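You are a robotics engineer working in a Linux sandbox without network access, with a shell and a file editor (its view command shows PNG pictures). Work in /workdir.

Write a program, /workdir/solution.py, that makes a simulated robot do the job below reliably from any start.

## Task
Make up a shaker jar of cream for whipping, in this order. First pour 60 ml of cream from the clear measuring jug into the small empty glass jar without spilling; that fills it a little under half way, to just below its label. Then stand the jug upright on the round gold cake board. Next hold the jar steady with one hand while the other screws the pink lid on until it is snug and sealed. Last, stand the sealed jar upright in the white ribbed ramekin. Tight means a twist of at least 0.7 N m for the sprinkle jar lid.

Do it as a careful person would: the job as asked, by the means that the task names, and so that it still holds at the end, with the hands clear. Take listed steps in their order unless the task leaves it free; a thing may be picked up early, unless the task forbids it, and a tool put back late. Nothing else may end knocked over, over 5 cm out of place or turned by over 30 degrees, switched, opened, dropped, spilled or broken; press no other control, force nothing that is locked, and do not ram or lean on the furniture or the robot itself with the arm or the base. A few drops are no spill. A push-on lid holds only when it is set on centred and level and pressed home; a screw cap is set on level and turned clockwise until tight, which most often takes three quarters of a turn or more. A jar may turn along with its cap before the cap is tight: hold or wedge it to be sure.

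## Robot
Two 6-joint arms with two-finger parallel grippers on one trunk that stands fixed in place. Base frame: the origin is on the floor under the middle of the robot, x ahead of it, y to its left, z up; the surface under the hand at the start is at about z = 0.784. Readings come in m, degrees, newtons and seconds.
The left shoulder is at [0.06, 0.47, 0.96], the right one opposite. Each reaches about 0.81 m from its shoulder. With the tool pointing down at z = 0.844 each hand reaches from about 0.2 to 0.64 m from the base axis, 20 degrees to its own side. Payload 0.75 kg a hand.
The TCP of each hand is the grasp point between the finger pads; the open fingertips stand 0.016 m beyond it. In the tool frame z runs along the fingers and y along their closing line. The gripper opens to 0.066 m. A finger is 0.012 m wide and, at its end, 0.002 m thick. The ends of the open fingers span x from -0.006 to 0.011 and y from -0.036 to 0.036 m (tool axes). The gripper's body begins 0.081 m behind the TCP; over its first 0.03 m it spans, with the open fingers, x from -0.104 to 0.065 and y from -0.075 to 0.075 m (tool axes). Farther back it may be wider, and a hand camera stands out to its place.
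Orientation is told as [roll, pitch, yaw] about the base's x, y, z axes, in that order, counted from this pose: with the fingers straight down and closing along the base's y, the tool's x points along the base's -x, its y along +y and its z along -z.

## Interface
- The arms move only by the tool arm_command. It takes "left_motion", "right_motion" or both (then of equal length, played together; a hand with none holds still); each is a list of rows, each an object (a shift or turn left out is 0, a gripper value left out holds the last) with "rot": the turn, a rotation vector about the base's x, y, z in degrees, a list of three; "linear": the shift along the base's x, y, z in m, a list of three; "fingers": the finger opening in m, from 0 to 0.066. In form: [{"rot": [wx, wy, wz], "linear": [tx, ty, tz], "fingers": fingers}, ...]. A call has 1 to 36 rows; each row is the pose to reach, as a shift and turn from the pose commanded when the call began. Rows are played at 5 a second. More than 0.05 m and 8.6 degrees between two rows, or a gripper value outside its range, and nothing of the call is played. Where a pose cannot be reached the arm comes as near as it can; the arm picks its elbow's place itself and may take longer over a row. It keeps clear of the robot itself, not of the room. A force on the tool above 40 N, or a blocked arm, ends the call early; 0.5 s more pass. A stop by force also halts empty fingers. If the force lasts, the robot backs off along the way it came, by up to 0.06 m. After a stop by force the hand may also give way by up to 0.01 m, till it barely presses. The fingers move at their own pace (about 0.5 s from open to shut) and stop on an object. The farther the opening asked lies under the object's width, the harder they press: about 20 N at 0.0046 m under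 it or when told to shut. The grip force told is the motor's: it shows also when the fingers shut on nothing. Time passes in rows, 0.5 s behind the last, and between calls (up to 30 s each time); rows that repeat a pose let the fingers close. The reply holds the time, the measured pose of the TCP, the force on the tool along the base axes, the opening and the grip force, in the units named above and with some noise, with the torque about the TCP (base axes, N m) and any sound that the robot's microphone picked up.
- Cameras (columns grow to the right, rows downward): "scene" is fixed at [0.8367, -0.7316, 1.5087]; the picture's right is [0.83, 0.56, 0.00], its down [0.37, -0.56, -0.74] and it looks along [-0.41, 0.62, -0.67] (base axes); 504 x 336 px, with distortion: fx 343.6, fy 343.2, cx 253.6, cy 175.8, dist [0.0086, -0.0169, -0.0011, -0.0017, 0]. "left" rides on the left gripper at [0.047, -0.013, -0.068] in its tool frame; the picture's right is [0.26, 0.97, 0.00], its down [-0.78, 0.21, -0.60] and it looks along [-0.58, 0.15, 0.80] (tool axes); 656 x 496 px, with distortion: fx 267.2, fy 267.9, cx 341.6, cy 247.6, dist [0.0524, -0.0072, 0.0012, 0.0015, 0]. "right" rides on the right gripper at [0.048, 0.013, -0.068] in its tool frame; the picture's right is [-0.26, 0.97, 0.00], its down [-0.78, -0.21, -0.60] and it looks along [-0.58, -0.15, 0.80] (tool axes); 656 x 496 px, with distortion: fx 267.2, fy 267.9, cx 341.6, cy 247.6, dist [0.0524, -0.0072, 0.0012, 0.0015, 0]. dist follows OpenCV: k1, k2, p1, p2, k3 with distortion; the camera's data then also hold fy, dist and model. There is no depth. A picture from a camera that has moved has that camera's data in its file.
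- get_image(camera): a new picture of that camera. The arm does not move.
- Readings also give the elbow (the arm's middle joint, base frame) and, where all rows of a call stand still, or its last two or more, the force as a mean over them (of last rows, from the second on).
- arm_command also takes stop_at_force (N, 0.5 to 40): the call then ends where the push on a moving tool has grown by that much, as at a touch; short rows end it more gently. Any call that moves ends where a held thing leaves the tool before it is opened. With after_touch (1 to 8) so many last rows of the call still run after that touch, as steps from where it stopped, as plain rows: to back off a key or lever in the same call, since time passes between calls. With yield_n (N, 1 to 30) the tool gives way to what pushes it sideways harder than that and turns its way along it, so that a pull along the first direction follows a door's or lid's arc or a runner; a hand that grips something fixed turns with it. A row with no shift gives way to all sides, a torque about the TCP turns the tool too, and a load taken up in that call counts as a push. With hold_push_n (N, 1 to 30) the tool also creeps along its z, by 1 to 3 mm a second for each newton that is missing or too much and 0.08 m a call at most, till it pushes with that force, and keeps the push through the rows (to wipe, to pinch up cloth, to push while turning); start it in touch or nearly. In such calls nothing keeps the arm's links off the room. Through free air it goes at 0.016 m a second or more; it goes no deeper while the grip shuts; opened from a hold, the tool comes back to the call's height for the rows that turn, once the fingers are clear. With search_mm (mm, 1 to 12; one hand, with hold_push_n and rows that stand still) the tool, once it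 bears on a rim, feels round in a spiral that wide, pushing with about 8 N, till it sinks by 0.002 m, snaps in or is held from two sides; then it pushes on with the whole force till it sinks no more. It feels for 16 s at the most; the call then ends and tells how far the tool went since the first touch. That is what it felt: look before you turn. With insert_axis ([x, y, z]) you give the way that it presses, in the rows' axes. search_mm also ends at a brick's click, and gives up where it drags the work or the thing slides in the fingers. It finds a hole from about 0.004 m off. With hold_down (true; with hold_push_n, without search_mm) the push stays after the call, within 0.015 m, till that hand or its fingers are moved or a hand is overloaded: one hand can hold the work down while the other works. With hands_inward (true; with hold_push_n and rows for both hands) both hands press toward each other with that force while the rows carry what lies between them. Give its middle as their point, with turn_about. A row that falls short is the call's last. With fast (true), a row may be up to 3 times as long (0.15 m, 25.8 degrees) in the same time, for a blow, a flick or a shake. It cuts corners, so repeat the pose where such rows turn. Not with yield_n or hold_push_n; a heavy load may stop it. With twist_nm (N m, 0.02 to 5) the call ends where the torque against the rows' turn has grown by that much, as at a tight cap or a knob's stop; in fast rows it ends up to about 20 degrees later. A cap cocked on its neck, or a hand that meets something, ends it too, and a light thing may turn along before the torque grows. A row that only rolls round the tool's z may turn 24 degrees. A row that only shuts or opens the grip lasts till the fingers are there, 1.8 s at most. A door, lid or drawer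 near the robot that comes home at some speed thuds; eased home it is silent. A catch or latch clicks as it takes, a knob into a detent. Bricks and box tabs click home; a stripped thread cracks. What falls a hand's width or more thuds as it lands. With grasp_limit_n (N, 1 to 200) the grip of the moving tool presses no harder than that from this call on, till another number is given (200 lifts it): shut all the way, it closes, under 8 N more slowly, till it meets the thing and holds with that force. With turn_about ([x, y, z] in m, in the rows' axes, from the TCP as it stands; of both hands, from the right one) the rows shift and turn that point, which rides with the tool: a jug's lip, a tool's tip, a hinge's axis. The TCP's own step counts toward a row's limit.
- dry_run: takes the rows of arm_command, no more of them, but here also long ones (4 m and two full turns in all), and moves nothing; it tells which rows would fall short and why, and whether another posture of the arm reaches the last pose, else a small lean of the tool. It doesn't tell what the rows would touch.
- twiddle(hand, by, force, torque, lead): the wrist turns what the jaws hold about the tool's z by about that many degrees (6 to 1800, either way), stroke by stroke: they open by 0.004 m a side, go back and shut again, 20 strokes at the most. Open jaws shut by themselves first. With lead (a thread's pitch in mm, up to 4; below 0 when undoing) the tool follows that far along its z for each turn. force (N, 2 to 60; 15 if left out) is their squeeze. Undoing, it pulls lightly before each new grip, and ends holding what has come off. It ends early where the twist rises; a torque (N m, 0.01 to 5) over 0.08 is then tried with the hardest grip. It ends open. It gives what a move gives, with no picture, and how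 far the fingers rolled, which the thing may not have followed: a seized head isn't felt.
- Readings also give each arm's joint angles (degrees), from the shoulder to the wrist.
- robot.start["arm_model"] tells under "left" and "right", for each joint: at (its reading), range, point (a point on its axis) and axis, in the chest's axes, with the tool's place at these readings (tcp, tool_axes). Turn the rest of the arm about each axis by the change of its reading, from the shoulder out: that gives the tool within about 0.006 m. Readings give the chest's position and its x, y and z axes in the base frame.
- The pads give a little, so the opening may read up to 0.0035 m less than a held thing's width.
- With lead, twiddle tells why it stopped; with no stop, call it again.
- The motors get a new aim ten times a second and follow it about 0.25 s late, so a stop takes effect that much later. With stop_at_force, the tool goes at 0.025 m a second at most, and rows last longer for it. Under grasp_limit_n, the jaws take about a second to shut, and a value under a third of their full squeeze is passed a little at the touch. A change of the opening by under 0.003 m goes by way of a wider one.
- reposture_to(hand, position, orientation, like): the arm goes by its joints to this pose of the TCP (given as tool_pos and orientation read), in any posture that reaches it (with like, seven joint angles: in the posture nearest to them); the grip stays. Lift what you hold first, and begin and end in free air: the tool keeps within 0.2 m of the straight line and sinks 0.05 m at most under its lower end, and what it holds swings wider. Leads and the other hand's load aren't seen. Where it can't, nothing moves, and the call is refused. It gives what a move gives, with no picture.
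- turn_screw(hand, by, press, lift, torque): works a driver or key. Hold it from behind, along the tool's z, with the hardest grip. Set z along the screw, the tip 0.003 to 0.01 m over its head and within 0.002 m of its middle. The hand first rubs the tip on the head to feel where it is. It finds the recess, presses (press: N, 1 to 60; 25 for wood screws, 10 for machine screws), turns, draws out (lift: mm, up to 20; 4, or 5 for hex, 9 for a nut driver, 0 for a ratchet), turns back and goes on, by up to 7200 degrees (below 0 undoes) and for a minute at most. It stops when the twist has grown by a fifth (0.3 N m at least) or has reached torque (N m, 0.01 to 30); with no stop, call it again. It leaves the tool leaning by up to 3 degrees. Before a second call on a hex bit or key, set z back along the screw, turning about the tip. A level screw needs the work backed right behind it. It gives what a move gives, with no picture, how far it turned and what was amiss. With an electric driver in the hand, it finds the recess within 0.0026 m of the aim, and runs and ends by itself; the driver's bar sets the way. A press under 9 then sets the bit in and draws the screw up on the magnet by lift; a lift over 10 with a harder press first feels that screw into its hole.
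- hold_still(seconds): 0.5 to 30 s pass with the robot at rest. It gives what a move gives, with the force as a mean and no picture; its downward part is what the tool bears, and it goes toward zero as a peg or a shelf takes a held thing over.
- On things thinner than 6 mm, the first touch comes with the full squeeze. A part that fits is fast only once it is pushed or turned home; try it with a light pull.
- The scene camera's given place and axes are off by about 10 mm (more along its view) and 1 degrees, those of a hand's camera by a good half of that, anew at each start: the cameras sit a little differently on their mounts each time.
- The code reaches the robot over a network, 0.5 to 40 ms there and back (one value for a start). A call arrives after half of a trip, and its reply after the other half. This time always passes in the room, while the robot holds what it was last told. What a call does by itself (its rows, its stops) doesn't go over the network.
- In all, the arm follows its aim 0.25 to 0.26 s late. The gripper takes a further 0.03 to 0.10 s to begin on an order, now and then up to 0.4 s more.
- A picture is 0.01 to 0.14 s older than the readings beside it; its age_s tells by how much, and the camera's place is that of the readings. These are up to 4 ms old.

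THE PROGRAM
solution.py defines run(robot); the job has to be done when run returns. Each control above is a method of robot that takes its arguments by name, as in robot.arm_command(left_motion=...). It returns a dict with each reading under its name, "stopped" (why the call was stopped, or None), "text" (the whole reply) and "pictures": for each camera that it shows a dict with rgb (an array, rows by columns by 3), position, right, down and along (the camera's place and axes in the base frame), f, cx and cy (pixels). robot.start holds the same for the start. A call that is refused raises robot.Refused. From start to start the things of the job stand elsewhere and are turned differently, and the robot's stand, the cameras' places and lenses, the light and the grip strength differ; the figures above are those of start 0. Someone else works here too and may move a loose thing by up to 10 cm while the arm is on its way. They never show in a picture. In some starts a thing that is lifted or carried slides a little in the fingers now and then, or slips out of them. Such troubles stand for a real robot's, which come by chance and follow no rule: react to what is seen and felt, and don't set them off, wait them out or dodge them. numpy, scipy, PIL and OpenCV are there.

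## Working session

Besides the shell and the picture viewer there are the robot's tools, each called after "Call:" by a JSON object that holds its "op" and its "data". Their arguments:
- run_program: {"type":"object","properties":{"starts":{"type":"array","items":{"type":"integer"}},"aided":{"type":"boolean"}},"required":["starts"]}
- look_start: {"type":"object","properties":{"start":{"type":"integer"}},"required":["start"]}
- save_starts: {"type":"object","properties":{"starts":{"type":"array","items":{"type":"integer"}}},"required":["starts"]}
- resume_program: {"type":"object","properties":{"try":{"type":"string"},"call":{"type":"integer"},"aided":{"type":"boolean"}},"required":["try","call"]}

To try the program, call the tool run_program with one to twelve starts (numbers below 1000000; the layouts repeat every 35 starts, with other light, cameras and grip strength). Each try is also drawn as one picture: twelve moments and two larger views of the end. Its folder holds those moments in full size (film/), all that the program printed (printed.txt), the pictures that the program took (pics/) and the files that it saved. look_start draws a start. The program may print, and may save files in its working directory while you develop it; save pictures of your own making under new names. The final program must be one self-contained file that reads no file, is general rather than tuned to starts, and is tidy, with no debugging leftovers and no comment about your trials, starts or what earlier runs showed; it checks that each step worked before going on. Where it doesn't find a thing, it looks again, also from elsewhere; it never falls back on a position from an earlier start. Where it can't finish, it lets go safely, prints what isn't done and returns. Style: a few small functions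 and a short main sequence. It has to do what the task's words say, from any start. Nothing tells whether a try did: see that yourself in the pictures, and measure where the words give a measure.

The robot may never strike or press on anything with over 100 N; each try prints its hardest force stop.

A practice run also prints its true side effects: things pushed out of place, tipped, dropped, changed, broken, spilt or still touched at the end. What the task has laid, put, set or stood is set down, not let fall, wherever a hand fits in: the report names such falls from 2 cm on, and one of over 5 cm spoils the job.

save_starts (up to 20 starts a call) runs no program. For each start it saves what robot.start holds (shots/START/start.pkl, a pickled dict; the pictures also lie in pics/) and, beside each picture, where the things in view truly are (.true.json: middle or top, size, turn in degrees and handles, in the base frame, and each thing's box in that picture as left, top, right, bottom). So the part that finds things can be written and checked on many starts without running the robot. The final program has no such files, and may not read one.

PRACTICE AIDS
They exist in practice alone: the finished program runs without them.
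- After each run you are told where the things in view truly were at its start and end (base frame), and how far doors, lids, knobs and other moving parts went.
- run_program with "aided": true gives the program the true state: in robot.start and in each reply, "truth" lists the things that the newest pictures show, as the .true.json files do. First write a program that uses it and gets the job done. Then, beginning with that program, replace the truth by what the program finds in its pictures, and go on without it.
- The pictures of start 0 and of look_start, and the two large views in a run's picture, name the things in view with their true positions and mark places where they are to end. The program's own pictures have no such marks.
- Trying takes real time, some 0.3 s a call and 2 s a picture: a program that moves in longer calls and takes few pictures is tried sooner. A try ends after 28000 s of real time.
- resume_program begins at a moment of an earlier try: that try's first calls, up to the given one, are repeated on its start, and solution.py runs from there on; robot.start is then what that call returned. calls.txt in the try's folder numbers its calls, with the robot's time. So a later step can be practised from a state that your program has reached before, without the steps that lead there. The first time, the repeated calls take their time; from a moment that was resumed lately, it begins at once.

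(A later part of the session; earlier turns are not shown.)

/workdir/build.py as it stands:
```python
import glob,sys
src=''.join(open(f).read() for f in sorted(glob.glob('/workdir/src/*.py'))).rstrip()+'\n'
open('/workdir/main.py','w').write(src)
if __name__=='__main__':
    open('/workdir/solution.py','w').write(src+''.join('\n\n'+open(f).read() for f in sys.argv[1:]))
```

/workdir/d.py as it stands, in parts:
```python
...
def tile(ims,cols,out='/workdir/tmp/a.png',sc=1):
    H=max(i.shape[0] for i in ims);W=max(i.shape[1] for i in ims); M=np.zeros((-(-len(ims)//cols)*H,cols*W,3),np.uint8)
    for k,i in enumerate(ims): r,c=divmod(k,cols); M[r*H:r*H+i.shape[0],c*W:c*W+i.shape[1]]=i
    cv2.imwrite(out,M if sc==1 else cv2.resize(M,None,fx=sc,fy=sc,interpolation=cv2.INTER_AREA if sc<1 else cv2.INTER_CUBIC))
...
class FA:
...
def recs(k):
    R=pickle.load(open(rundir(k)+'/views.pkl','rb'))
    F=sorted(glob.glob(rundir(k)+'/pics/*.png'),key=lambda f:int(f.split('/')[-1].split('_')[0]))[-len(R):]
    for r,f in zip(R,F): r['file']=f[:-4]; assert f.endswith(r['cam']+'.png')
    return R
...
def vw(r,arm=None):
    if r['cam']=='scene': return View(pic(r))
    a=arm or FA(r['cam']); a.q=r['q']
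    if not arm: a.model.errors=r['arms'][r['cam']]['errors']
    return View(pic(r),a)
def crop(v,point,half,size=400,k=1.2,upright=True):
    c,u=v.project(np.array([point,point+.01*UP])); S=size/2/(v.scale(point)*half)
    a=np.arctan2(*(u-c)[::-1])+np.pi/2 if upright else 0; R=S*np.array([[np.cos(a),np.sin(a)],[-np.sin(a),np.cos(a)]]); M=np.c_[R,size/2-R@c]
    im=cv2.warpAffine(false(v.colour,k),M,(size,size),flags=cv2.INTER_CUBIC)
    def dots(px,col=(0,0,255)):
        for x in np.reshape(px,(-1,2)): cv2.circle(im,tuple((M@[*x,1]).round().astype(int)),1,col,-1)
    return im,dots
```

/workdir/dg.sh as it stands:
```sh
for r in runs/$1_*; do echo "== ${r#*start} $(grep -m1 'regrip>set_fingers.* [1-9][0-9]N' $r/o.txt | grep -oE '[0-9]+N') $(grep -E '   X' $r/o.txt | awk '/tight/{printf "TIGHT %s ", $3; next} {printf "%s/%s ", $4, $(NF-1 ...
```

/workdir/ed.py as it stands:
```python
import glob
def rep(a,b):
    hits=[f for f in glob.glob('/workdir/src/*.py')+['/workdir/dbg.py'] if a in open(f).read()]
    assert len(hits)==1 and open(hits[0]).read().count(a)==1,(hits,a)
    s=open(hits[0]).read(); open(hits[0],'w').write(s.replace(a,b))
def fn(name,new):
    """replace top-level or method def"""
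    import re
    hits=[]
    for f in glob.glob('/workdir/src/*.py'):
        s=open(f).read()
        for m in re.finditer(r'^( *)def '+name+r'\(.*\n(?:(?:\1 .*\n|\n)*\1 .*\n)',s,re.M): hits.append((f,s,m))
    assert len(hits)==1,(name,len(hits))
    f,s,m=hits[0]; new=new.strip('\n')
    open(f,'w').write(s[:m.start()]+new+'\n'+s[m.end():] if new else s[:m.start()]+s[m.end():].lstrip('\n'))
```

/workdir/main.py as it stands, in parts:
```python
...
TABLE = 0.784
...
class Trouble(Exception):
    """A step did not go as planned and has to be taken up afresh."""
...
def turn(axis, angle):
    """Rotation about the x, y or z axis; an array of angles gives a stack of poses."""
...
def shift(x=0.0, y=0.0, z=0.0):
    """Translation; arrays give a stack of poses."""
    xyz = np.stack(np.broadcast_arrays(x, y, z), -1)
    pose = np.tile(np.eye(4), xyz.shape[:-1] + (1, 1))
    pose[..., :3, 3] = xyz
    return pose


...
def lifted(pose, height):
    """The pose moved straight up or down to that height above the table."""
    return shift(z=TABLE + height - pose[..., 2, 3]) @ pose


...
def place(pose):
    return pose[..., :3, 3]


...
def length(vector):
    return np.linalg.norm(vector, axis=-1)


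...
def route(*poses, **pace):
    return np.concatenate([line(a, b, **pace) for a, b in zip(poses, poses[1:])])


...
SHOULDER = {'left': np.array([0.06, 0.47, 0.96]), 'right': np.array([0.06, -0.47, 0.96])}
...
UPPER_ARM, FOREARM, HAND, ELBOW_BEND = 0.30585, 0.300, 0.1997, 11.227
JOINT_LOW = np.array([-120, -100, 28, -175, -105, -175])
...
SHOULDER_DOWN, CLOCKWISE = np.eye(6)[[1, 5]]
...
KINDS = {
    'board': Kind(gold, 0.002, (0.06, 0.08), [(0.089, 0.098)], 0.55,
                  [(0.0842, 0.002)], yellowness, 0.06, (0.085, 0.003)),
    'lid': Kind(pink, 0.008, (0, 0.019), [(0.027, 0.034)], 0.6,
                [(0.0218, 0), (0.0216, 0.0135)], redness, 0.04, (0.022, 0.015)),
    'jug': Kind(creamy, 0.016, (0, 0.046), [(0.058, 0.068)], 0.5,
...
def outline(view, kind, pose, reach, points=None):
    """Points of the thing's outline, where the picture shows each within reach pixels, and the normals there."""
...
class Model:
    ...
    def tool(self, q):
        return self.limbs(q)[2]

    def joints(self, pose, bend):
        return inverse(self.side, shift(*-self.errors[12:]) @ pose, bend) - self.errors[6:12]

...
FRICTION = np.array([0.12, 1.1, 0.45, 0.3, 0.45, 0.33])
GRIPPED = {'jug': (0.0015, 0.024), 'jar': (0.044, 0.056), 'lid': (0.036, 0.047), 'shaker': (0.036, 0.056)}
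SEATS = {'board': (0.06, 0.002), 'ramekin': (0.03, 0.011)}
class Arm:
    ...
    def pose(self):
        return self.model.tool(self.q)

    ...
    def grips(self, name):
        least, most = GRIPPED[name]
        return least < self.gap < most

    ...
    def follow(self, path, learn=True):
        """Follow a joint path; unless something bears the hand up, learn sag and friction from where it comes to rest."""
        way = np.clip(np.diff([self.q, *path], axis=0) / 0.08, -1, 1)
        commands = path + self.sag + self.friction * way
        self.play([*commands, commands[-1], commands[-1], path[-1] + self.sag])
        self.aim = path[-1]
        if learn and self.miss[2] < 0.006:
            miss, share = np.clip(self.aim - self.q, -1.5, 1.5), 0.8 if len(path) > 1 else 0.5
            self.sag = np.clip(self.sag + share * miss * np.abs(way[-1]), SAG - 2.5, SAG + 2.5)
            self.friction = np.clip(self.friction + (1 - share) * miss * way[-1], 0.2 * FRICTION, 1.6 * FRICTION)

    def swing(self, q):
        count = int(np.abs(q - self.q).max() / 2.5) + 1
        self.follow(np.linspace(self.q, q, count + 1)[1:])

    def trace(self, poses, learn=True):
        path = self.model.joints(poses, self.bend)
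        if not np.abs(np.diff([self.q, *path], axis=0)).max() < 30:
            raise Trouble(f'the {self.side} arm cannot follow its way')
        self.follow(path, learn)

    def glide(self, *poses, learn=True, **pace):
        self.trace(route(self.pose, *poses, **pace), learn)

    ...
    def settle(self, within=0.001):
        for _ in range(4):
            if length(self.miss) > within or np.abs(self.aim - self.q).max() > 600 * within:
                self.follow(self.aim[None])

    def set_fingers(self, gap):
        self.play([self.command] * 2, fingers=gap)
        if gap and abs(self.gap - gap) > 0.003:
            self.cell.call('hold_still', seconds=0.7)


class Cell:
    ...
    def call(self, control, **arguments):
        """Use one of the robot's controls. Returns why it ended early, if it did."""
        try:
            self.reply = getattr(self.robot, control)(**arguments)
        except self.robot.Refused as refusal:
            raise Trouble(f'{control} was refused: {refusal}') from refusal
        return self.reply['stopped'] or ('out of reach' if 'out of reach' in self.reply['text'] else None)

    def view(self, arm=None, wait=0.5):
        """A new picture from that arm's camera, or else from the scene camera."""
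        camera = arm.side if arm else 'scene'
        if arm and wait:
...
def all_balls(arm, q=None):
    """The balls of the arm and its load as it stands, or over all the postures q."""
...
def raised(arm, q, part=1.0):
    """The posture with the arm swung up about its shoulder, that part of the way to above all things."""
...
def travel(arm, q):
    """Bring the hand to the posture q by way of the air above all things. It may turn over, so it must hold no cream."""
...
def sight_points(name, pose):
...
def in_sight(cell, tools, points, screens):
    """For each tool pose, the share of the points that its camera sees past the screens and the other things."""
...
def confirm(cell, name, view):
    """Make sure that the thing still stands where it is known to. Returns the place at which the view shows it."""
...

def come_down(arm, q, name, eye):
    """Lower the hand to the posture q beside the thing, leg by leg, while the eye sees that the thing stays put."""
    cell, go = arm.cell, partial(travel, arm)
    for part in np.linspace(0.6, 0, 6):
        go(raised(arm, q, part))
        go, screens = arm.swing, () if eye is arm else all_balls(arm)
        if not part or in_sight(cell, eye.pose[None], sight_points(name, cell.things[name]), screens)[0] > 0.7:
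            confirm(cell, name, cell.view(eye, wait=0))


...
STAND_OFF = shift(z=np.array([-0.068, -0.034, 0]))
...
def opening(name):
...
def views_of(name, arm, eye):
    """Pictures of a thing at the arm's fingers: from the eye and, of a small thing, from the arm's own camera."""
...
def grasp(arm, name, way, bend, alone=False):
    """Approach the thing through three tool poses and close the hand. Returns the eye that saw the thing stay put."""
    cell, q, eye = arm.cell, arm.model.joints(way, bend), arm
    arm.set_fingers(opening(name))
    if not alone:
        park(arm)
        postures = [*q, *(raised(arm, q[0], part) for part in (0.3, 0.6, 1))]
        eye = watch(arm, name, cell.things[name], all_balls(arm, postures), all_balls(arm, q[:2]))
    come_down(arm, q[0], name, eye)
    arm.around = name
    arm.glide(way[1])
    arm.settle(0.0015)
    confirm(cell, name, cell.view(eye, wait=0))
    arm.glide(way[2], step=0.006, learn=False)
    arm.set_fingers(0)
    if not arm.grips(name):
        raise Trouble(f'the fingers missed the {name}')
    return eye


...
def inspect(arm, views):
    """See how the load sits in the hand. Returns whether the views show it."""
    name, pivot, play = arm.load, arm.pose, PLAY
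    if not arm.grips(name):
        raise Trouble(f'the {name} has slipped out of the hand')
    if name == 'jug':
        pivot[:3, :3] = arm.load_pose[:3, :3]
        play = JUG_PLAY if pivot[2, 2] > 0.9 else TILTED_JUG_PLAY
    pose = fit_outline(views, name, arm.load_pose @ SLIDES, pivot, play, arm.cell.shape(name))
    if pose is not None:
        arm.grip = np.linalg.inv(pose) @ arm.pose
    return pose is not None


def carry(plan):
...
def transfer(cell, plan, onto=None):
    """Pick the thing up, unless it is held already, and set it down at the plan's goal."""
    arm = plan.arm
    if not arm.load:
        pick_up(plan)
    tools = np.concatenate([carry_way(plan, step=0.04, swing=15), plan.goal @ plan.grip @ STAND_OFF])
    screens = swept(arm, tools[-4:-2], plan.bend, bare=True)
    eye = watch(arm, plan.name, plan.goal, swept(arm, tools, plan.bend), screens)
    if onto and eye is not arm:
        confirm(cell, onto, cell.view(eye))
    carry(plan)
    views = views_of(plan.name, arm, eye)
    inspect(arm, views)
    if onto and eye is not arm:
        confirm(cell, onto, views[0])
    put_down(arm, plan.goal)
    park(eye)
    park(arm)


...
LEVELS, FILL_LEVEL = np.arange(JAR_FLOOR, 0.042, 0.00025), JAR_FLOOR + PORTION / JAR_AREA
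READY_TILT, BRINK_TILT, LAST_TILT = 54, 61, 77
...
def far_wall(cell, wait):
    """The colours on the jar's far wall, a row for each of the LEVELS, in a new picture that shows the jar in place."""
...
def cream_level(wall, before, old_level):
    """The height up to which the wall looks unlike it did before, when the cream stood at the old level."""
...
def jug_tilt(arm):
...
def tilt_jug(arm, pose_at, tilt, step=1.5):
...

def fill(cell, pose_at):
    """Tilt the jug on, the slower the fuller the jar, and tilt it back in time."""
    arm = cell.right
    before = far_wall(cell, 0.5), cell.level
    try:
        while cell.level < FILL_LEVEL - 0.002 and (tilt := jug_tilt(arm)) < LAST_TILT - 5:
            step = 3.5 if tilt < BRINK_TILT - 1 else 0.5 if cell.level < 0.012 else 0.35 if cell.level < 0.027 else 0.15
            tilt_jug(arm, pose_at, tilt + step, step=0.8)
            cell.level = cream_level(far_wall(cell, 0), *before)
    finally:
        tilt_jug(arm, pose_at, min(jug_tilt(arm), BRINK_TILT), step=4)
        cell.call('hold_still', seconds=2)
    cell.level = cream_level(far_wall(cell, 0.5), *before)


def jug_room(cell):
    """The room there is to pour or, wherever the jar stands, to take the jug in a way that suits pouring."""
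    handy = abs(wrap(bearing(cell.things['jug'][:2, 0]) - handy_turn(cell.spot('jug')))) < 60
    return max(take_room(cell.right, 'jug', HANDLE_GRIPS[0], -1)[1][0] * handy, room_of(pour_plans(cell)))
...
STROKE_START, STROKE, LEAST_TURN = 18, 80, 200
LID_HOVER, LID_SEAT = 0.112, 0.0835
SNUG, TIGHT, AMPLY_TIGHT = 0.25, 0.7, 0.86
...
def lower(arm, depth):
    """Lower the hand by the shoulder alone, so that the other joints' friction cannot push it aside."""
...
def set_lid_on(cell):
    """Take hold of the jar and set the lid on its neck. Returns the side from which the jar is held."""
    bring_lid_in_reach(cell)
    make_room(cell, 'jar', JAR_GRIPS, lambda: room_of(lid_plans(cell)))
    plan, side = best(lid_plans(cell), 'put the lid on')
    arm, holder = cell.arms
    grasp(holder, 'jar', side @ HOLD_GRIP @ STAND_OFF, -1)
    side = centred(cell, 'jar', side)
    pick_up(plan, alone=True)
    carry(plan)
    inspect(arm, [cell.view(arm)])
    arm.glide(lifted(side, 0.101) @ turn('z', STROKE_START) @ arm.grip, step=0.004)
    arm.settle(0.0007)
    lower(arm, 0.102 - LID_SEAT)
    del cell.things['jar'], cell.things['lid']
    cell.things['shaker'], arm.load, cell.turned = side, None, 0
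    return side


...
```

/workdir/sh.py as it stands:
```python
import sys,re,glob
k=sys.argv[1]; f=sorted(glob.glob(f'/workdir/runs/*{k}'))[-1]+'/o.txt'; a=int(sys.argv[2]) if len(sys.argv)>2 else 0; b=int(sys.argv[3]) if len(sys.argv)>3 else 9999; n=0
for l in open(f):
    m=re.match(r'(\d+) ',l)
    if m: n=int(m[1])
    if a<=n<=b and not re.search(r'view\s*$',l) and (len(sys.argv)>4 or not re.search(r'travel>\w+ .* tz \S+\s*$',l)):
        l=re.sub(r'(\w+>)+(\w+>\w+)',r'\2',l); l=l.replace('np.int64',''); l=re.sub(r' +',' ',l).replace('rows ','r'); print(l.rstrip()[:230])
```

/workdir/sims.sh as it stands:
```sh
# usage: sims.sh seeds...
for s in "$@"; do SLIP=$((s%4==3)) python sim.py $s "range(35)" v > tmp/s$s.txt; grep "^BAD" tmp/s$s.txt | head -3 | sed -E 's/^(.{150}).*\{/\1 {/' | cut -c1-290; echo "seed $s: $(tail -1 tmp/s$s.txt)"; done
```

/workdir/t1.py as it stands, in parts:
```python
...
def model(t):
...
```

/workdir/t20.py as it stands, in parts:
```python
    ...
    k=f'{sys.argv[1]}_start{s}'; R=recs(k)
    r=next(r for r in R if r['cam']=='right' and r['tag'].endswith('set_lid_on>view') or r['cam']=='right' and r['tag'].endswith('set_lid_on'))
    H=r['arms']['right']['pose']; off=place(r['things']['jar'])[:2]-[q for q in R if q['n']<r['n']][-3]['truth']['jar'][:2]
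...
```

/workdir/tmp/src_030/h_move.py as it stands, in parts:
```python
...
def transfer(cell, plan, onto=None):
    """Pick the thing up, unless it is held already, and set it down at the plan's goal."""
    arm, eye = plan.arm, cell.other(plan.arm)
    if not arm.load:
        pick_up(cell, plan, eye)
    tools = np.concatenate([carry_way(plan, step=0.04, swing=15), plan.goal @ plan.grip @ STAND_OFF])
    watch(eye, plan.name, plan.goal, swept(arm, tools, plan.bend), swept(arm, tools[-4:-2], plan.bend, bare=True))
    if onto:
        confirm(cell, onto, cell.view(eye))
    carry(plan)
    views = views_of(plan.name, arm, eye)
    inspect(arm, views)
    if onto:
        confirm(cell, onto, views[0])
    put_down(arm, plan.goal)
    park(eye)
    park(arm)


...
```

View /workdir/tmp/a.png

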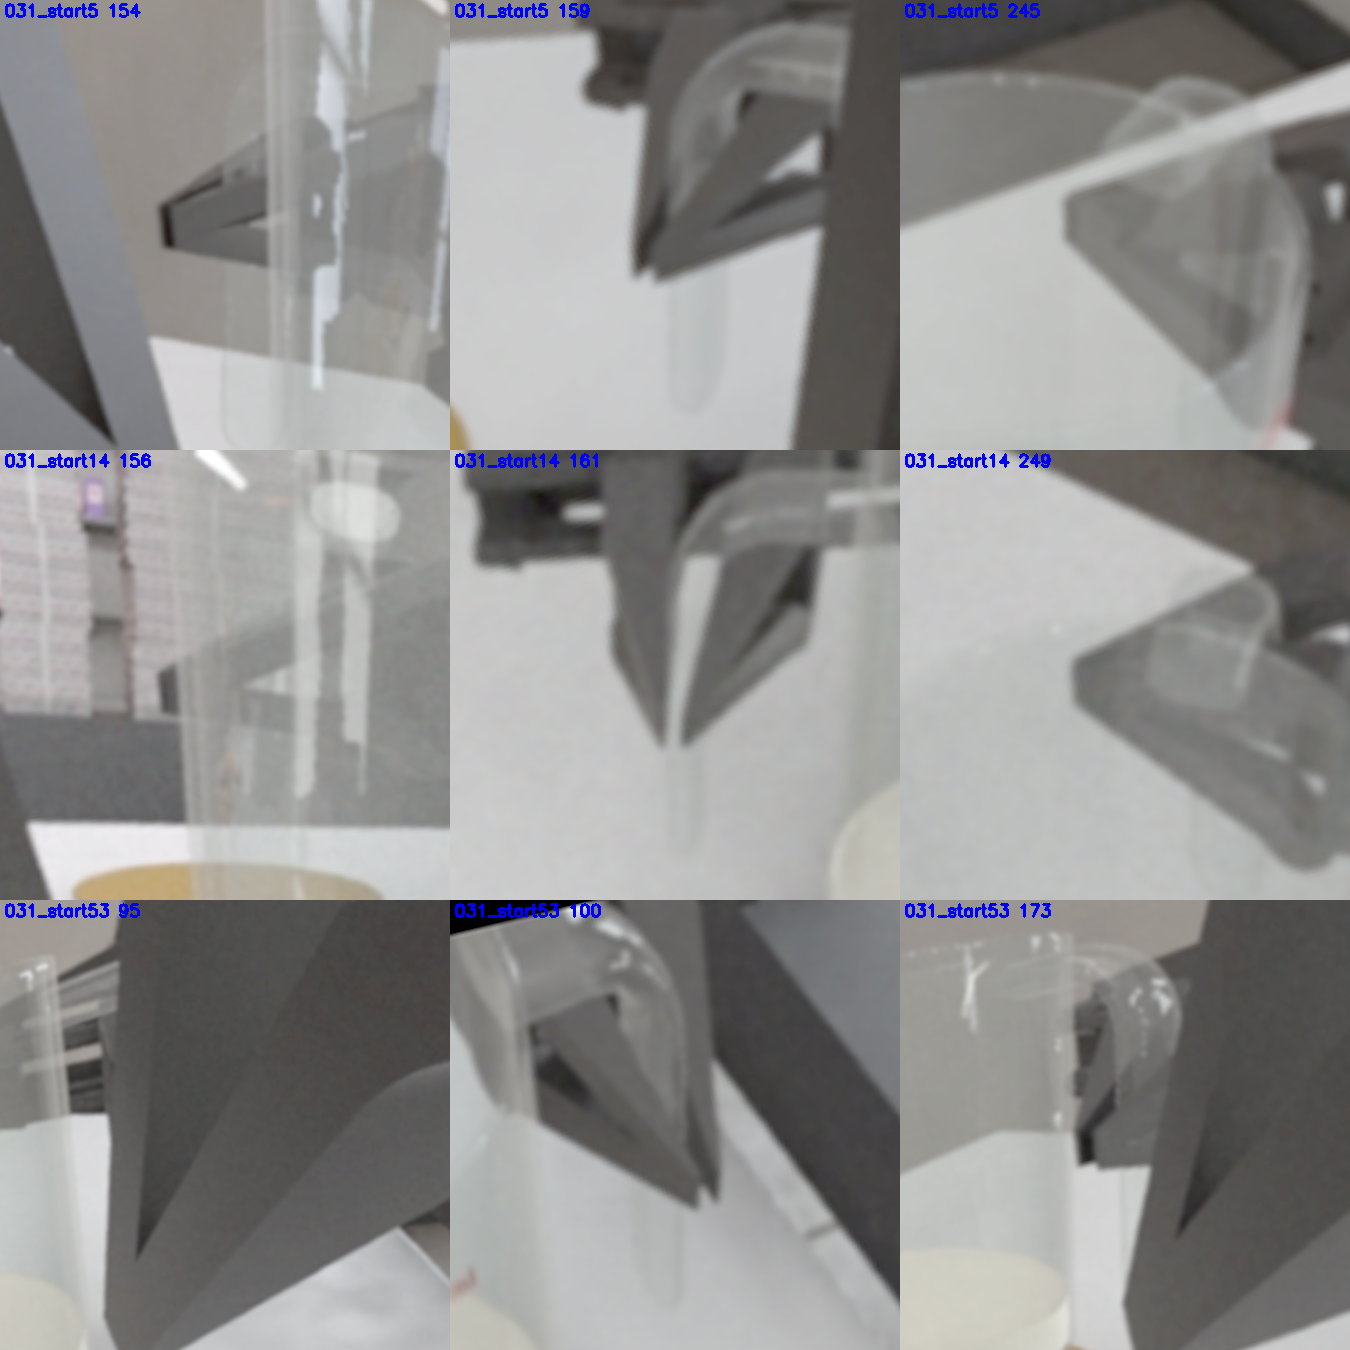

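```bash
cd /workdir && grep -B2 "board is not" runs/031_start9/o.txt | cut -c1-150; for s in 12 14 5 10 15 39 9; do n=$(grep -m1 "set_lid_on>lower" runs/031_start$s/o.txt | grep -oE '^[0-9]+'); echo "== $s $(grep -B60 -m1 "set_lid_on>lower" runs/031_start$s/o.txt | grep 'FIT jar' | tail -1 | sed 's/.*~/~/')"; python sh.py 031_start$s $((n-7)) $((n)) v | grep -E "FIT|lid\(" | tail -3 | sed -E 's/^[0-9]+ [0-9.]+ l //; s/q6.*tz [-0-9.]+//; s/set_lid_on>//' | cut -c1-160;  grep -B400 -m1 "set_lid_on>lower" runs/031_start$s/o.txt | grep -oE " jar\([^)]*\)" | tail -1; done
```

```text
367 None l park_jug>stand>transfer>view    
   FIT board [16] [ 0.2 -0.1  0.4] NONE
TROUBLE the board is not where it was @ park_jug>stand>transfer>confirm
--
392 None l park_jug>stand>transfer>view    
   FIT board [16] [ 0.5  0.3 -0. ] NONE
TROUBLE the board is not where it was @ park_jug>stand>transfer>confirm
== 12 ~jar(294.9,-6.4,46.5 y0.0 t0.0)
settle r4 p [293.7 -5.3 116.5]  ~lid(294.0,-6.0,106.4 y100.5 t0.2) lid(291,-8,107 y-54 t0)
settle r4 p [294.3 -4.8 118.5]  ~lid(294.6,-5.6,108.4 y100.5 t0.3) lid(292,-8,109 y-54 t0)
lower r8 p [293.8 -3.5 110.2]  ~lid(294.0,-4.1,100.1 y100.5 t0.8) lid(291,-6,100 y-53 t1)
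 jar(291,-9,46 y89 t0)
== 14 ~jar(297.1,167.4,46.5 y0.0 t0.0)
settle r4 p [296.3 169.8 116.4]  ~lid(297.0,168.1,107.6 y100.5 t0.1) lid(301,168,107 y-34 t1)
settle r4 p [295.6 169.7 117.6]  ~lid(296.2,168.1,108.8 y100.5 t0.3) lid(300,168,108 y-34 t1)
lower r8 p [295.5 169.1 109.5]  ~lid(296.1,167.7,100.7 y100.5 t1.3) jar(301,166,46 y21 t1) lid(300,168,100 y-34 t1)
 jar(301,166,46 y21 t1)
== 5 ~jar(417.9,36.2,46.5 y0.0 t0.0)
glide r8 p [418.5 38.6 117.8]  ~lid(418.0,37.0,108.4 y55.7 t0.2) lid(413,42,106 y-109 t1)
settle r4 p [418.3 38.1 118.2]  ~lid(417.7,36.5,108.7 y55.3 t0.1) lid(413,41,107 y-110 t1)
lower r8 p [418.6 38.1 111.9]  ~lid(418.0,36.6,102.4 y55.3 t0.6) lid(413,41,100 y-110 t1)
 jar(413,40,46 y-52 t0)
== 10 ~jar(303.9,-10.7,46.5 y0.0 t0.0)
settle r4 p [302.6 -9. 117.1]  ~lid(303.1,-9.1,105.9 y93.0 t0.3) lid(301,-6,104 y-59 t0)
settle r4 p [302.9 -10.1 118.7]  ~lid(303.4,-10.2,107.5 y93.0 t0.1) lid(301,-7,106 y-59 t0)
lower r8 p [303.2 -9.7 104.1]  ~lid(303.6,-9.6,92.9 y92.9 t1.4) jar(301,-6,46 y96 t0) lid(301,-6,92 y-59 t0)
 jar(301,-6,46 y96 t0)
== 15 ~jar(300.1,-40.2,46.5 y0.0 t0.0)
settle r4 p [301.2 -39. 116.8]  ~lid(300.6,-40.0,107.8 y93.0 t0.1) lid(298,-33,105 y-102 t0)
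settle r4 p [300.6 -39.4 118. ]  ~lid(300.1,-40.4,109.0 y93.0 t0.1) lid(297,-33,106 y-102 t0)
lower r8 p [299.7 -38.2 103.7]  ~lid(299.0,-39.0,94.6 y93.0 t1.4) jar(296,-32,47 y-108 t1) lid(296,-32,92 y-102 t1)
 jar(296,-32,47 y-108 t1)
== 39 ~jar(322.6,-31.4,46.5 y0.0 t0.0)
settle r4 p [321.8 -31.9 120.9]  ~lid(322.0,-31.7,108.7 y85.5 t0.1) lid(325,-31,106 y60 t1)
settle r4 p [321.6 -31.9 120.5]  ~lid(321.8,-31.7,108.3 y85.5 t0.1) lid(325,-31,105 y60 t1)
lower r8 p [321.6 -30.6 107.3]  ~lid(321.6,-30.2,95.0 y85.5 t1.3) jar(324,-30,46 y-5 t0) lid(324,-30,92 y60 t1)
 jar(324,-30,46 y-5 t0)
== 9 ~jar(301.8,-9.2,46.5 y0.0 t0.0)
glide r7 p [300.6 -5.8 119.9]  ~lid(301.2,-9.9,111.6 y93.1 t0.5) lid(302,-6,107 y-61 t2)
settle r4 p [301.8 -5.2 116.7]  ~lid(302.3,-9.2,108.4 y92.9 t0.1) lid(304,-5,104 y-61 t2)
lower r8 p [302.3 -5.7 112.1]  ~lid(302.8,-9.7,103.8 y92.9 t0.4) jar(304,-7,46 y132 t1) lid(304,-5,100 y-61 t2)
 jar(304,-7,46 y132 t1)
```

```bash
cd /workdir && python - <<'E'
from d import *
R=recs('031_start9'); ims=[]
for r in [r for r in R if r['tag'].startswith('park_jug')]:
    v=vw(r); p=r['things']['board']; im,dots=crop(v,place(p),.16,450); dots(outline(v,KINDS['board'],p,4)[1]); ims.append(im); print(r['n'],place(v.pose))
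tile(ims,4)
E
```

```text
367 [0.371 0.013 1.043]
392 [0.371 0.013 1.046]
416 [0.502 0.025 1.12 ]
419 [0.503 0.024 1.12 ]
```

View /workdir/tmp/a.png

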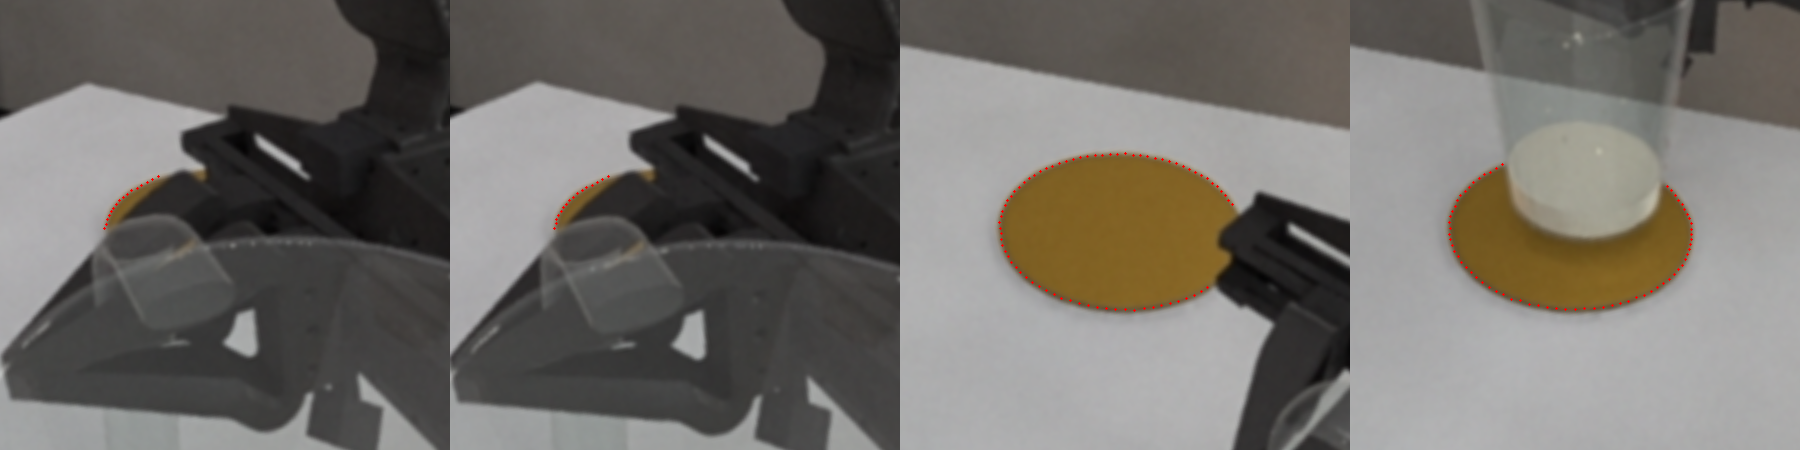

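```bash
cd /workdir && for r in 031_start12 030_start30; do n=$(grep "put_down>let_go " runs/$r/o.txt | tail -1 | grep -oE '^[0-9]+'); python sh.py $r $((n-9)) $((n+1)) | sed -E 's/ lid\([^)]*\)//' | cut -c1-170; done
```

```text
601 795.2 l transfer>carry r34 p [561.9 31.8 133.3] q6 81 gap 42.0 32N tz -0.16 ~shaker(562.7,28.6,87.5 y-74.9 t0.0) jar(560,24,86 y112 t1)
602 796.2 views_of>view jar(560,24,86 y111 t1)
 FIT shaker [129, 140, 9] [ 1.7 -4.7 0. ] ~shaker(563.6,25.1,87.5 y-75.0 t2.1)
 FIT ramekin [53] [ 0.3 -1.3 2.2] ~ramekin(562.0,27.1,25.2 y0.0 t0.0)
606 799.5 l put_down>glide r7 p [560.5 34.1 109.4] q6 81 gap 42.0 32N tz -0.10 ~shaker(561.5,29.1,63.5 y-75.0 t0.1) jar(558,28,62 y112 t3)
607 800.8 l put_down>settle r4 p [560.3 33.6 110.2] q6 81 gap 42.0 32N tz -0.18 ~shaker(561.1,28.5,64.3 y-74.9 t0.2) jar(557,28,63 y112 t2)
608 802.9 l put_down>glide r8 p [561. 33.2 102.1] q6 82 gap 42.0 32N tz 0.06 ~shaker(562.1,27.9,56.2 y-74.8 t0.2) jar(559,27,55 y112 t2)
609 804.0 l let_go>set_fingers r2 p [561. 33.6 101.7] q6 82 gap 65.9 0N tz 0.23 ~shaker(562.1,28.5,55.7 y-74.8 t0.0) jar(549,23,54 y111 t0)
610 806.4 l put_down>let_go r9 p [547.8 84.6 141.4] q6 87 gap 65.9 0N tz -0.21
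 FIT ramekin [89] [-0.5 0.2 -0.3] ~ramekin(515.7,103.0,22.7 y-0.0 t0.0)
 PLAN shaker left +1 ['SHAKER2'] [376.6 42.7]->[516.2 102.8] turn 30 h75 r20
401 509.9 l transfer>carry r24 p [516.6 108.1 135.6] q6 91 gap 42.8 23N tz -0.10 ~shaker(515.4,102.5,87.3 y-105.1 t0.1) jar(509,102,86 y9 t1)
402 510.9 views_of>view jar(509,103,86 y9 t1)
 FIT shaker [127, 129, 40] [-0.2 0.9 -0.1] ~shaker(515.2,103.2,87.2 y-105.1 t0.5)
 FIT ramekin [65] [-0.3 -0.8 1.5] ~ramekin(515.9,102.0,24.5 y0.0 t0.0)
406 514.0 l put_down>glide r7 p [516.8 107.7 113.4] q6 93 gap 42.8 23N tz -0.20 ~shaker(515.3,102.5,65.0 y-105.2 t0.2) jar(509,102,64 y9 t1)
407 516.4 l put_down>glide r9 p [517.7 108.1 103. ] q6 95 gap 42.8 23N tz -0.29 ~shaker(516.4,102.6,54.6 y-105.0 t0.2) jar(510,102,54 y9 t1)
408 517.5 l let_go>set_fingers r2 p [517.8 108.1 103. ] q6 95 gap 65.8 0N tz -0.05 ~shaker(516.6,102.7,54.6 y-105.1 t0.3) jar(521,99,54 y9 t0)
409 519.8 l put_down>let_go r9 p [529.3 149.8 152.6] q6 94 gap 65.8 0N tz -0.31 jar(521,99,54 y10 t0)
```

```bash
cd /workdir && cat > e1.py <<'E'
from ed import *
rep("'jug': (0.0015, 0.024)","'jug': (0.0008, 0.024)")
fn('let_go','''
def draw_back(arm, drop=0.0):
    start = shift(z=-drop) @ arm.pose
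    way = route(arm.pose, start, start @ STAND_OFF[0])
    in_reach = arm.model.joints(way, arm.bend)[:, 2] > JOINT_LOW[2]
    arm.trace(way[:max(1, in_reach.sum())], learn=False)


def let_go(arm):
    """Open the hand and draw it back. A finger under the jug's handle ducks, and the hand feels that it has come free."""
    name, arm.around, arm.load = arm.around, None, None
    arm.set_fingers(opening(name))
    if name != 'jug' or abs(arm.pose[2, 2]) > 0.5:
        return draw_back(arm)
    for drop in (0.008, 0.004, 0):
        draw_back(arm, drop)
        arm.set_fingers(0)
        caught = arm.grips(name)
        arm.set_fingers(opening(name))
        if not caught:
            break
''')
fn('come_down','''
def glance(arm, name, eye):
    """Confirm the thing's place if the eye can see it past the arm."""
    cell, screens = arm.cell, () if eye is arm and not arm.load else all_balls(arm)
    if in_sight(cell, eye.pose[None], sight_points(name, cell.things[name]), screens)[0] > 0.7:
        confirm(cell, name, cell.view(eye, wait=0))


def come_down(arm, q, name, eye):
    """Lower the hand to the posture q beside the thing, leg by leg, while the eye sees that the thing stays put."""
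    travel(arm, raised(arm, q, 0.6))
    for part in np.linspace(0.48, 0, 5):
        glance(arm, name, eye)
        arm.swing(raised(arm, q, part))
    confirm(arm.cell, name, arm.cell.view(eye, wait=0))
''')
rep("""    if onto and eye is not arm:
        confirm(cell, onto, cell.view(eye))
    carry(plan)
    views = views_of(plan.name, arm, eye)
    inspect(arm, views)
    if onto and eye is not arm:
        confirm(cell, onto, views[0])
""","""    if onto:
        glance(arm, onto, eye)
    carry(plan)
    views = views_of(plan.name, arm, eye)
    if onto != 'board':  # the cream does not stand out against the gold
        inspect(arm, views)
    if onto and eye is not arm:
        confirm(cell, onto, views[0])
""")
rep("""    if not arm.grips(name):
        raise Trouble(f'the {name} has slipped out of the hand')
    if name == 'jug':""","""    if name == 'jug':""")
rep("""        self.aim = path[-1]
        if learn""","""        self.aim = path[-1]
        if self.load and not self.grips(self.load):
            raise Trouble(f'the {self.load} has slipped out of the hand')
        if learn""")
fn('fill','''
def fill(cell, pose_at):
    """Tilt the jug on, the slower the fuller the jar, and tilt it back in time. Near the end each gush is waited for."""
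    arm, rise = cell.right, 0
    before = far_wall(cell, 0.5), cell.level
    try:
        while cell.level < FILL_LEVEL - 0.0017 and (tilt := jug_tilt(arm)) < LAST_TILT - 5:
            step = 3.5 if tilt < BRINK_TILT - 1 else 0.5 if cell.level < 0.012 else 0.35 if cell.level < 0.027 else 0.15
            gushing = rise > 0.0008 and cell.level + 3 * rise > FILL_LEVEL
            if not gushing:
                tilt_jug(arm, pose_at, tilt + step, step=0.8)
            rise = cream_level(far_wall(cell, wait=float(gushing)), *before) - cell.level
            cell.level += rise
    finally:
        tilt_jug(arm, pose_at, min(jug_tilt(arm), BRINK_TILT), step=4)
        cell.call('hold_still', seconds=2)
    cell.level = cream_level(far_wall(cell, 0.5), *before)
''')
fn('lower','''
def sinking(arm, depth):
    """The turn of the shoulder that lowers the hand by that much. The other joints, which would jerk, stand still."""
    return np.multiply.outer(np.degrees(depth / length((place(arm.pose) - SHOULDER[arm.side])[:2])), SHOULDER_DOWN)


def lower_lid(arm, side):
    """Lower the lid over the jar's neck. While it bears on the rim instead, rub it round in growing circles."""
    on_rim = arm.model.joints(lifted(side, JAR_RIM) @ turn('z', STROKE_START) @ arm.grip, arm.bend)
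    arm.glide(arm.model.tool(on_rim - sinking(arm, 0.008)), step=0.004)
    arm.settle(0.0007)
    above, phase = arm.q, np.linspace(0, 2 * np.pi, 12)
    arm.follow(above + sinking(arm, np.linspace(0.003, 0.0185, 5)), learn=False)
    for radius in (0.0015, 0.003, 0.0045):
        if place(arm.load_pose)[2] - TABLE > JAR_RIM - 0.003:
            rub = np.outer(np.cos(phase) / 0.55, np.eye(6)[0]) + np.outer(np.sin(phase) / HAND, np.eye(6)[4])
            arm.follow(above + sinking(arm, 0.0185) + np.degrees(radius * np.r_[rub, 0 * rub[:1]]), learn=False)
''')
rep("""    arm.glide(lifted(side, 0.101) @ turn('z', STROKE_START) @ arm.grip, step=0.004)
    arm.settle(0.0007)
    lower(arm, 0.102 - LID_SEAT)
""","""    lower_lid(arm, side)
""")
rep("LID_HOVER, LID_SEAT = 0.112, 0.0835","LID_HOVER, JAR_RIM, LID_SEAT = 0.112, 0.093, 0.0835")
E
python e1.py; python build.py dbg.py; bash sims.sh 0 3; grep -h "set_lid_on>lower" runs/03[01]*/o.txt | sed -E 's/.*~lid\([^,]*,[^,]*,([0-9.]+).* lid\([^,]*,[^,]*,([0-9]+).*/\1 \2/' | tr '\n' ';'
```

```text
seed 0: 35 of 35
seed 3: 35 of 35
93.0 92;93.7 92;92.6 92;100.9 100;92.5 92;93.3 92;101.7 100;92.9 92;100.1 100;100.7 100;94.6 92;95.0 92;102.4 100;103.8 100;
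```

Call:
{"op": "run_program", "data": {"starts": [53,17,20,21,23,24,26,28], "aided": true}}

```text
start 53: the program ran to its end; ended at 668 s after 504 calls; force stops 0; side effects: none; picture: runs/032_start53/film.png
truly, at the start (base frame, m): measuring jug middle [0.373, -0.188, 0.856], turned 180.0 degrees; sprinkle jar middle [0.397, -0.031, 0.83], turned -34.0 degrees; cake board middle [0.645, -0.133, 0.785], turned -82.0 degrees; ramekin middle [0.635, 0.102, 0.807], turned -123.0 degrees; bundled apron middle [0.368, 0.302, 0.844], turned -82.0 degrees; sprinkle jar lid middle [0.4, 0.097, 0.791], turned -90.0 degrees; bundled apron middle [0.37, 0.315, 0.806], turned -90.0 degrees
truly, at the end (base frame, m): measuring jug middle [0.632, -0.125, 0.859], turned 150.0 degrees; sprinkle jar middle [0.635, 0.1, 0.838], turned 23.0 degrees; cake board middle [0.645, -0.133, 0.785], turned -82.0 degrees; ramekin middle [0.635, 0.102, 0.807], turned -123.0 degrees; bundled apron middle [0.368, 0.302, 0.844], turned -82.0 degrees; bundled apron middle [0.37, 0.315, 0.806], turned -90.0 degrees
Looking again: the jar is not where it was.
The sealed jar of cream stands in the ramekin, and the jug on the cake board.

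start 17: the program ran to its end; ended at 616 s after 473 calls; force stops 0; side effects: none; picture: runs/032_start17/film.png
truly, at the start (base frame, m): measuring jug middle [0.45, -0.189, 0.856], turned 85.0 degrees; sprinkle jar middle [0.359, 0.085, 0.83], turned 76.0 degrees; cake board middle [0.699, -0.303, 0.785], turned -155.0 degrees; ramekin middle [0.602, 0.02, 0.807], turned 131.0 degrees; sprinkle jar lid middle [0.495, 0.1, 0.791], turned -90.0 degrees; bundled apron middle [0.368, 0.402, 0.844], turned -82.0 degrees; bundled apron middle [0.37, 0.415, 0.806], turned -90.0 degrees
truly, at the end (base frame, m): measuring jug middle [0.699, -0.315, 0.859], turned -90.0 degrees; sprinkle jar middle [0.604, 0.01, 0.838], turned 133.0 degrees; cake board middle [0.699, -0.303, 0.785], turned -155.0 degrees; ramekin middle [0.602, 0.02, 0.807], turned 131.0 degrees; bundled apron middle [0.368, 0.402, 0.844], turned -82.0 degrees; bundled apron middle [0.37, 0.415, 0.806], turned -90.0 degrees
The sealed jar of cream stands in the ramekin, and the jug on the cake board.

start 20: the program ran to its end; ended at 731 s after 537 calls; force stops 0; side effects: none; picture: runs/032_start20/film.png
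truly, at the start (base frame, m): measuring jug middle [0.335, -0.21, 0.856], turned 92.0 degrees; sprinkle jar middle [0.299, -0.026, 0.83], turned 35.0 degrees; cake board middle [0.545, -0.238, 0.785], turned -85.0 degrees; ramekin middle [0.54, -0.037, 0.807], turned 178.0 degrees; sprinkle jar lid middle [0.34, 0.05, 0.791], turned -90.0 degrees; bundled apron middle [0.418, 0.352, 0.844], turned -82.0 degrees; candle cup middle [0.62, -0.05, 0.806], turned -90.0 degrees; bundled apron middle [0.42, 0.365, 0.806], turned -90.0 degrees
truly, at the end (base frame, m): measuring jug middle [0.552, -0.251, 0.859], turned -60.0 degrees; sprinkle jar middle [0.537, -0.036, 0.838], turned -33.0 degrees; cake board middle [0.545, -0.238, 0.785], turned -85.0 degrees; ramekin middle [0.54, -0.037, 0.807], turned 179.0 degrees; bundled apron middle [0.418, 0.352, 0.844], turned -82.0 degrees; bundled apron middle [0.42, 0.365, 0.806], turned -90.0 degrees
The sealed jar of cream stands in the ramekin, and the jug on the cake board.

start 21: the program ran to its end; ended at 775 s after 598 calls; force stops 0; side effects: none; picture: runs/032_start21/film.png
truly, at the start (base frame, m): measuring jug middle [0.413, -0.315, 0.856], turned -67.0 degrees; sprinkle jar middle [0.517, -0.084, 0.83], turned -151.0 degrees; cake board middle [0.668, -0.322, 0.785], turned -67.0 degrees; ramekin middle [0.56, 0.046, 0.807], turned -24.0 degrees; sprinkle jar lid middle [0.4, 0.015, 0.791], turned -90.0 degrees; bundled apron middle [0.368, 0.402, 0.844], turned -82.0 degrees
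truly, at the end (base frame, m): measuring jug middle [0.671, -0.335, 0.859], turned -75.0 degrees; sprinkle jar middle [0.559, 0.046, 0.838], turned -105.0 degrees; cake board middle [0.668, -0.322, 0.785], turned -67.0 degrees; ramekin middle [0.56, 0.046, 0.807], turned -24.0 degrees; bundled apron middle [0.368, 0.402, 0.844], turned -82.0 degrees; bundled apron middle [0.37, 0.415, 0.806], turned -90.0 degrees
The sealed jar of cream stands in the ramekin, and the jug on the cake board.

start 23: the program ran to its end; ended at 749 s after 561 calls; force stops 0; side effects: none; picture: runs/032_start23/film.png
truly, at the start (base frame, m): measuring jug middle [0.354, -0.095, 0.856], turned 108.0 degrees; sprinkle jar middle [0.558, 0.058, 0.83], turned 94.0 degrees; cake board middle [0.665, -0.108, 0.785], turned 0.0 degrees; ramekin middle [0.611, 0.194, 0.807], turned 1.0 degrees; sprinkle jar lid middle [0.45, 0.119, 0.791], turned -90.0 degrees; bundled apron middle [0.418, 0.452, 0.844], turned -82.0 degrees; bundled apron middle [0.42, 0.465, 0.806], turned -90.0 degrees
truly, at the end (base frame, m): measuring jug middle [0.664, -0.121, 0.859], turned -75.0 degrees; sprinkle jar middle [0.608, 0.196, 0.838], turned 98.0 degrees; cake board middle [0.665, -0.108, 0.785], turned 0.0 degrees; ramekin middle [0.611, 0.194, 0.807], turned 1.0 degrees; bundled apron middle [0.418, 0.452, 0.844], turned -82.0 degrees; bundled apron middle [0.42, 0.465, 0.806], turned -90.0 degrees
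The sealed jar of cream stands in the ramekin, and the jug on the cake board.

start 24: the program ran to its end; ended at 824 s after 610 calls; force stops 0; side effects: none; picture: runs/032_start24/film.png
truly, at the start (base frame, m): measuring jug middle [0.421, -0.248, 0.856], turned 10.0 degrees; sprinkle jar middle [0.612, 0.057, 0.83], turned -158.0 degrees; cake board middle [0.713, -0.28, 0.785], turned 54.0 degrees; ramekin middle [0.616, -0.05, 0.807], turned -102.0 degrees; sprinkle jar lid middle [0.539, 0.1, 0.791], turned -90.0 degrees; bundled apron middle [0.368, 0.402, 0.844], turned -82.0 degrees; bundled apron middle [0.37, 0.415, 0.806], turned -90.0 degrees
truly, at the end (base frame, m): measuring jug middle [0.713, -0.294, 0.859], turned -89.0 degrees; sprinkle jar middle [0.625, -0.057, 0.838], turned 178.0 degrees; cake board middle [0.713, -0.28, 0.785], turned 54.0 degrees; ramekin middle [0.616, -0.05, 0.807], turned -102.0 degrees; bundled apron middle [0.368, 0.402, 0.844], turned -82.0 degrees; bundled apron middle [0.37, 0.415, 0.806], turned -90.0 degrees
The sealed jar of cream stands in the ramekin, and the jug on the cake board.

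start 26: the program ran to its end; ended at 689 s after 516 calls; force stops 0; side effects: none; picture: runs/032_start26/film.png
truly, at the start (base frame, m): measuring jug middle [0.278, -0.197, 0.856], turned 84.0 degrees; sprinkle jar middle [0.366, 0.02, 0.83], turned -97.0 degrees; cake board middle [0.471, -0.153, 0.785], turned 72.0 degrees; ramekin middle [0.53, 0.107, 0.807], turned 27.0 degrees; sprinkle jar lid middle [0.331, 0.1, 0.791], turned -90.0 degrees; bundled apron middle [0.368, 0.402, 0.844], turned -82.0 degrees; bundled apron middle [0.37, 0.415, 0.806], turned -90.0 degrees; candle cup middle [0.611, 0.0, 0.806], turned -90.0 degrees
truly, at the end (base frame, m): measuring jug middle [0.482, -0.159, 0.859], turned -30.0 degrees; sprinkle jar middle [0.529, 0.111, 0.838], turned -78.0 degrees; cake board middle [0.471, -0.153, 0.785], turned 72.0 degrees; ramekin middle [0.53, 0.107, 0.807], turned 27.0 degrees; bundled apron middle [0.368, 0.402, 0.844], turned -82.0 degrees; bundled apron middle [0.37, 0.415, 0.806], turned -90.0 degrees
The sealed jar of cream stands in the ramekin, and the jug on the cake board.

start 28: the program ran to its end; ended at 801 s after 606 calls; force stops 0; side effects: none; picture: runs/032_start28/film.png
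truly, at the start (base frame, m): measuring jug middle [0.276, -0.286, 0.856], turned -20.0 degrees; sprinkle jar middle [0.52, -0.098, 0.83], turned 119.0 degrees; cake board middle [0.671, -0.303, 0.785], turned 157.0 degrees; ramekin middle [0.543, 0.031, 0.807], turned 129.0 degrees; sprinkle jar lid middle [0.4, 0.029, 0.791], turned -90.0 degrees
truly, at the end (base frame, m): measuring jug middle [0.675, -0.318, 0.859], turned -73.0 degrees; sprinkle jar middle [0.542, 0.029, 0.838], turned -168.0 degrees; cake board middle [0.671, -0.303, 0.785], turned 157.0 degrees; ramekin middle [0.543, 0.031, 0.807], turned 129.0 degrees; bundled apron middle [0.368, 0.452, 0.844], turned -82.0 degrees; bundled apron middle [0.37, 0.465, 0.806], turned -90.0 degrees
Looking again: the jar is not where it was.
The sealed jar of cream stands in the ramekin, and the jug on the cake board.
```

```bash
cd /workdir; bash dg.sh 032 | cut -c1-200; python t49.py | grep "^032" | grep -v " 1[789]\.[0-9] " | cut -d'[' -f1-3 | cut -c1-100; for r in runs/032_*; do echo -n "${r#*start}: "; grep -h "set_lid_on>lower_lid " $r/o.txt | sed -E 's/.*~lid\([^,]*,[^,]*,([0-9.]+)[^)]*\)/\1/' | tr '\n' ';' | tr -s ' ' | cut -c1-230; echo; done; grep -h -B2 "^TROUBLE the jar" runs/032_*/o.txt | cut -c1-140
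```

```text
== 17 32N 0/1 79/0 158/0 238/0 257/0 TIGHT 0.98 271/0  LEV 31.5 33.5 34.0 33.8  n25
== 20 33N 0/0 79/0 159/0 237/0 259/0 TIGHT 0.95 271/1  LEV 30.5 31.0 34.0 33.0  n22
== 21 21N 0/0 80/0 159/0 238/0 260/1 271/0 270/0 270/0 TIGHT 0.84 270/0  LEV 27.8 30.8 35.3 35.0  n22
== 23 23N 0/0 79/1 159/1 238/1 317/1 333/0 TIGHT 0.87 -11/0  LEV 25.8 33.0 35.8 36.8  n24
== 24 33N 0/1 79/1 159/1 238/0 257/0 TIGHT 0.92 270/0  LEV 30.3 32.8 35.0 35.3  n24
== 26 33N 0/2 79/1 159/1 238/1 258/2 270/0 TIGHT 0.88 271/0  LEV 31.8 33.8 34.0 34.3  n27
== 28 33N 0/1 79/1 158/1 236/1 258/1 270/0 TIGHT 0.92 270/0  LEV 31.0 32.5 34.0 33.8  n25
      1 the jar is not where it was @ pour_cream>come_down>glance>confirm
== 53 33N 0/1 78/1 158/0 237/0 258/0 TIGHT 0.98 271/0  LEV 33.3 33.5 34.0 34.8  n22
      1 the jar is not where it was @ pour_cream>confirm
17: 94.4 jar(359,85,48 y76 t1) lid(359,86,94 y-102 t1) ;

20: 98.0 lid(405,47,99 y40 t0) ;100.4 lid(407,47,101 y40 t0) ;98.9 lid(406,46,100 y40 t0) ;98.2 lid(406,47,99 y40 t0) ;

21: 100.2 jar(304,-13,46 y-119 t0) lid(303,-10,100 y-58 t1) ;99.5 lid(303,-12,99 y-58 t1) ;96.2 jar(303,-12,46 y-119 t0) lid(302,-11,96 y-58 t1) ;

23: 102.4 jar(393,14,46 y60 t1) lid(394,13,100 y-95 t0) ;102.0 jar(394,14,47 y59 t0) lid(393,13,100 y-95 t0) ;99.1 jar(395,14,47 y59 t0) lid(394,13,97 y-95 t0) ;94.9 jar(394,14,47 y59 t0) lid(395,14,93 y-94 t0) ;

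24: 102.0 jar(427,47,47 y-148 t0) lid(429,46,101 y-100 t1) ;98.1 jar(427,47,47 y-148 t1) lid(427,47,97 y-100 t1) ;99.6 jar(428,47,47 y-148 t1) lid(428,46,98 y-100 t1) ;97.9 jar(427,47,47 y-148 t1) lid(428,47,97 y-100 t1) ;

26: 101.0 lid(367,19,100 y18 t2) ;99.4 jar(366,18,47 y-96 t1) lid(367,18,98 y18 t2) ;93.5 jar(366,18,47 y-95 t2) lid(366,19,92 y18 t1) ;

28: 93.9 jar(302,25,47 y172 t1) lid(302,26,93 y-42 t1) ;

53: 93.6 jar(360,-5,46 y-24 t1) lid(361,-4,92 y-102 t1) ;

183 None l pour_cream>come_down>glance>view    
   FIT jar [0] [0. 0. 0.] NONE
TROUBLE the jar is not where it was @ pour_cream>come_down>glance>confirm
--
103 None l pour_cream>view    
   FIT jar [0] [ 0. -0.  0.] NONE
TROUBLE the jar is not where it was @ pour_cream>confirm
```

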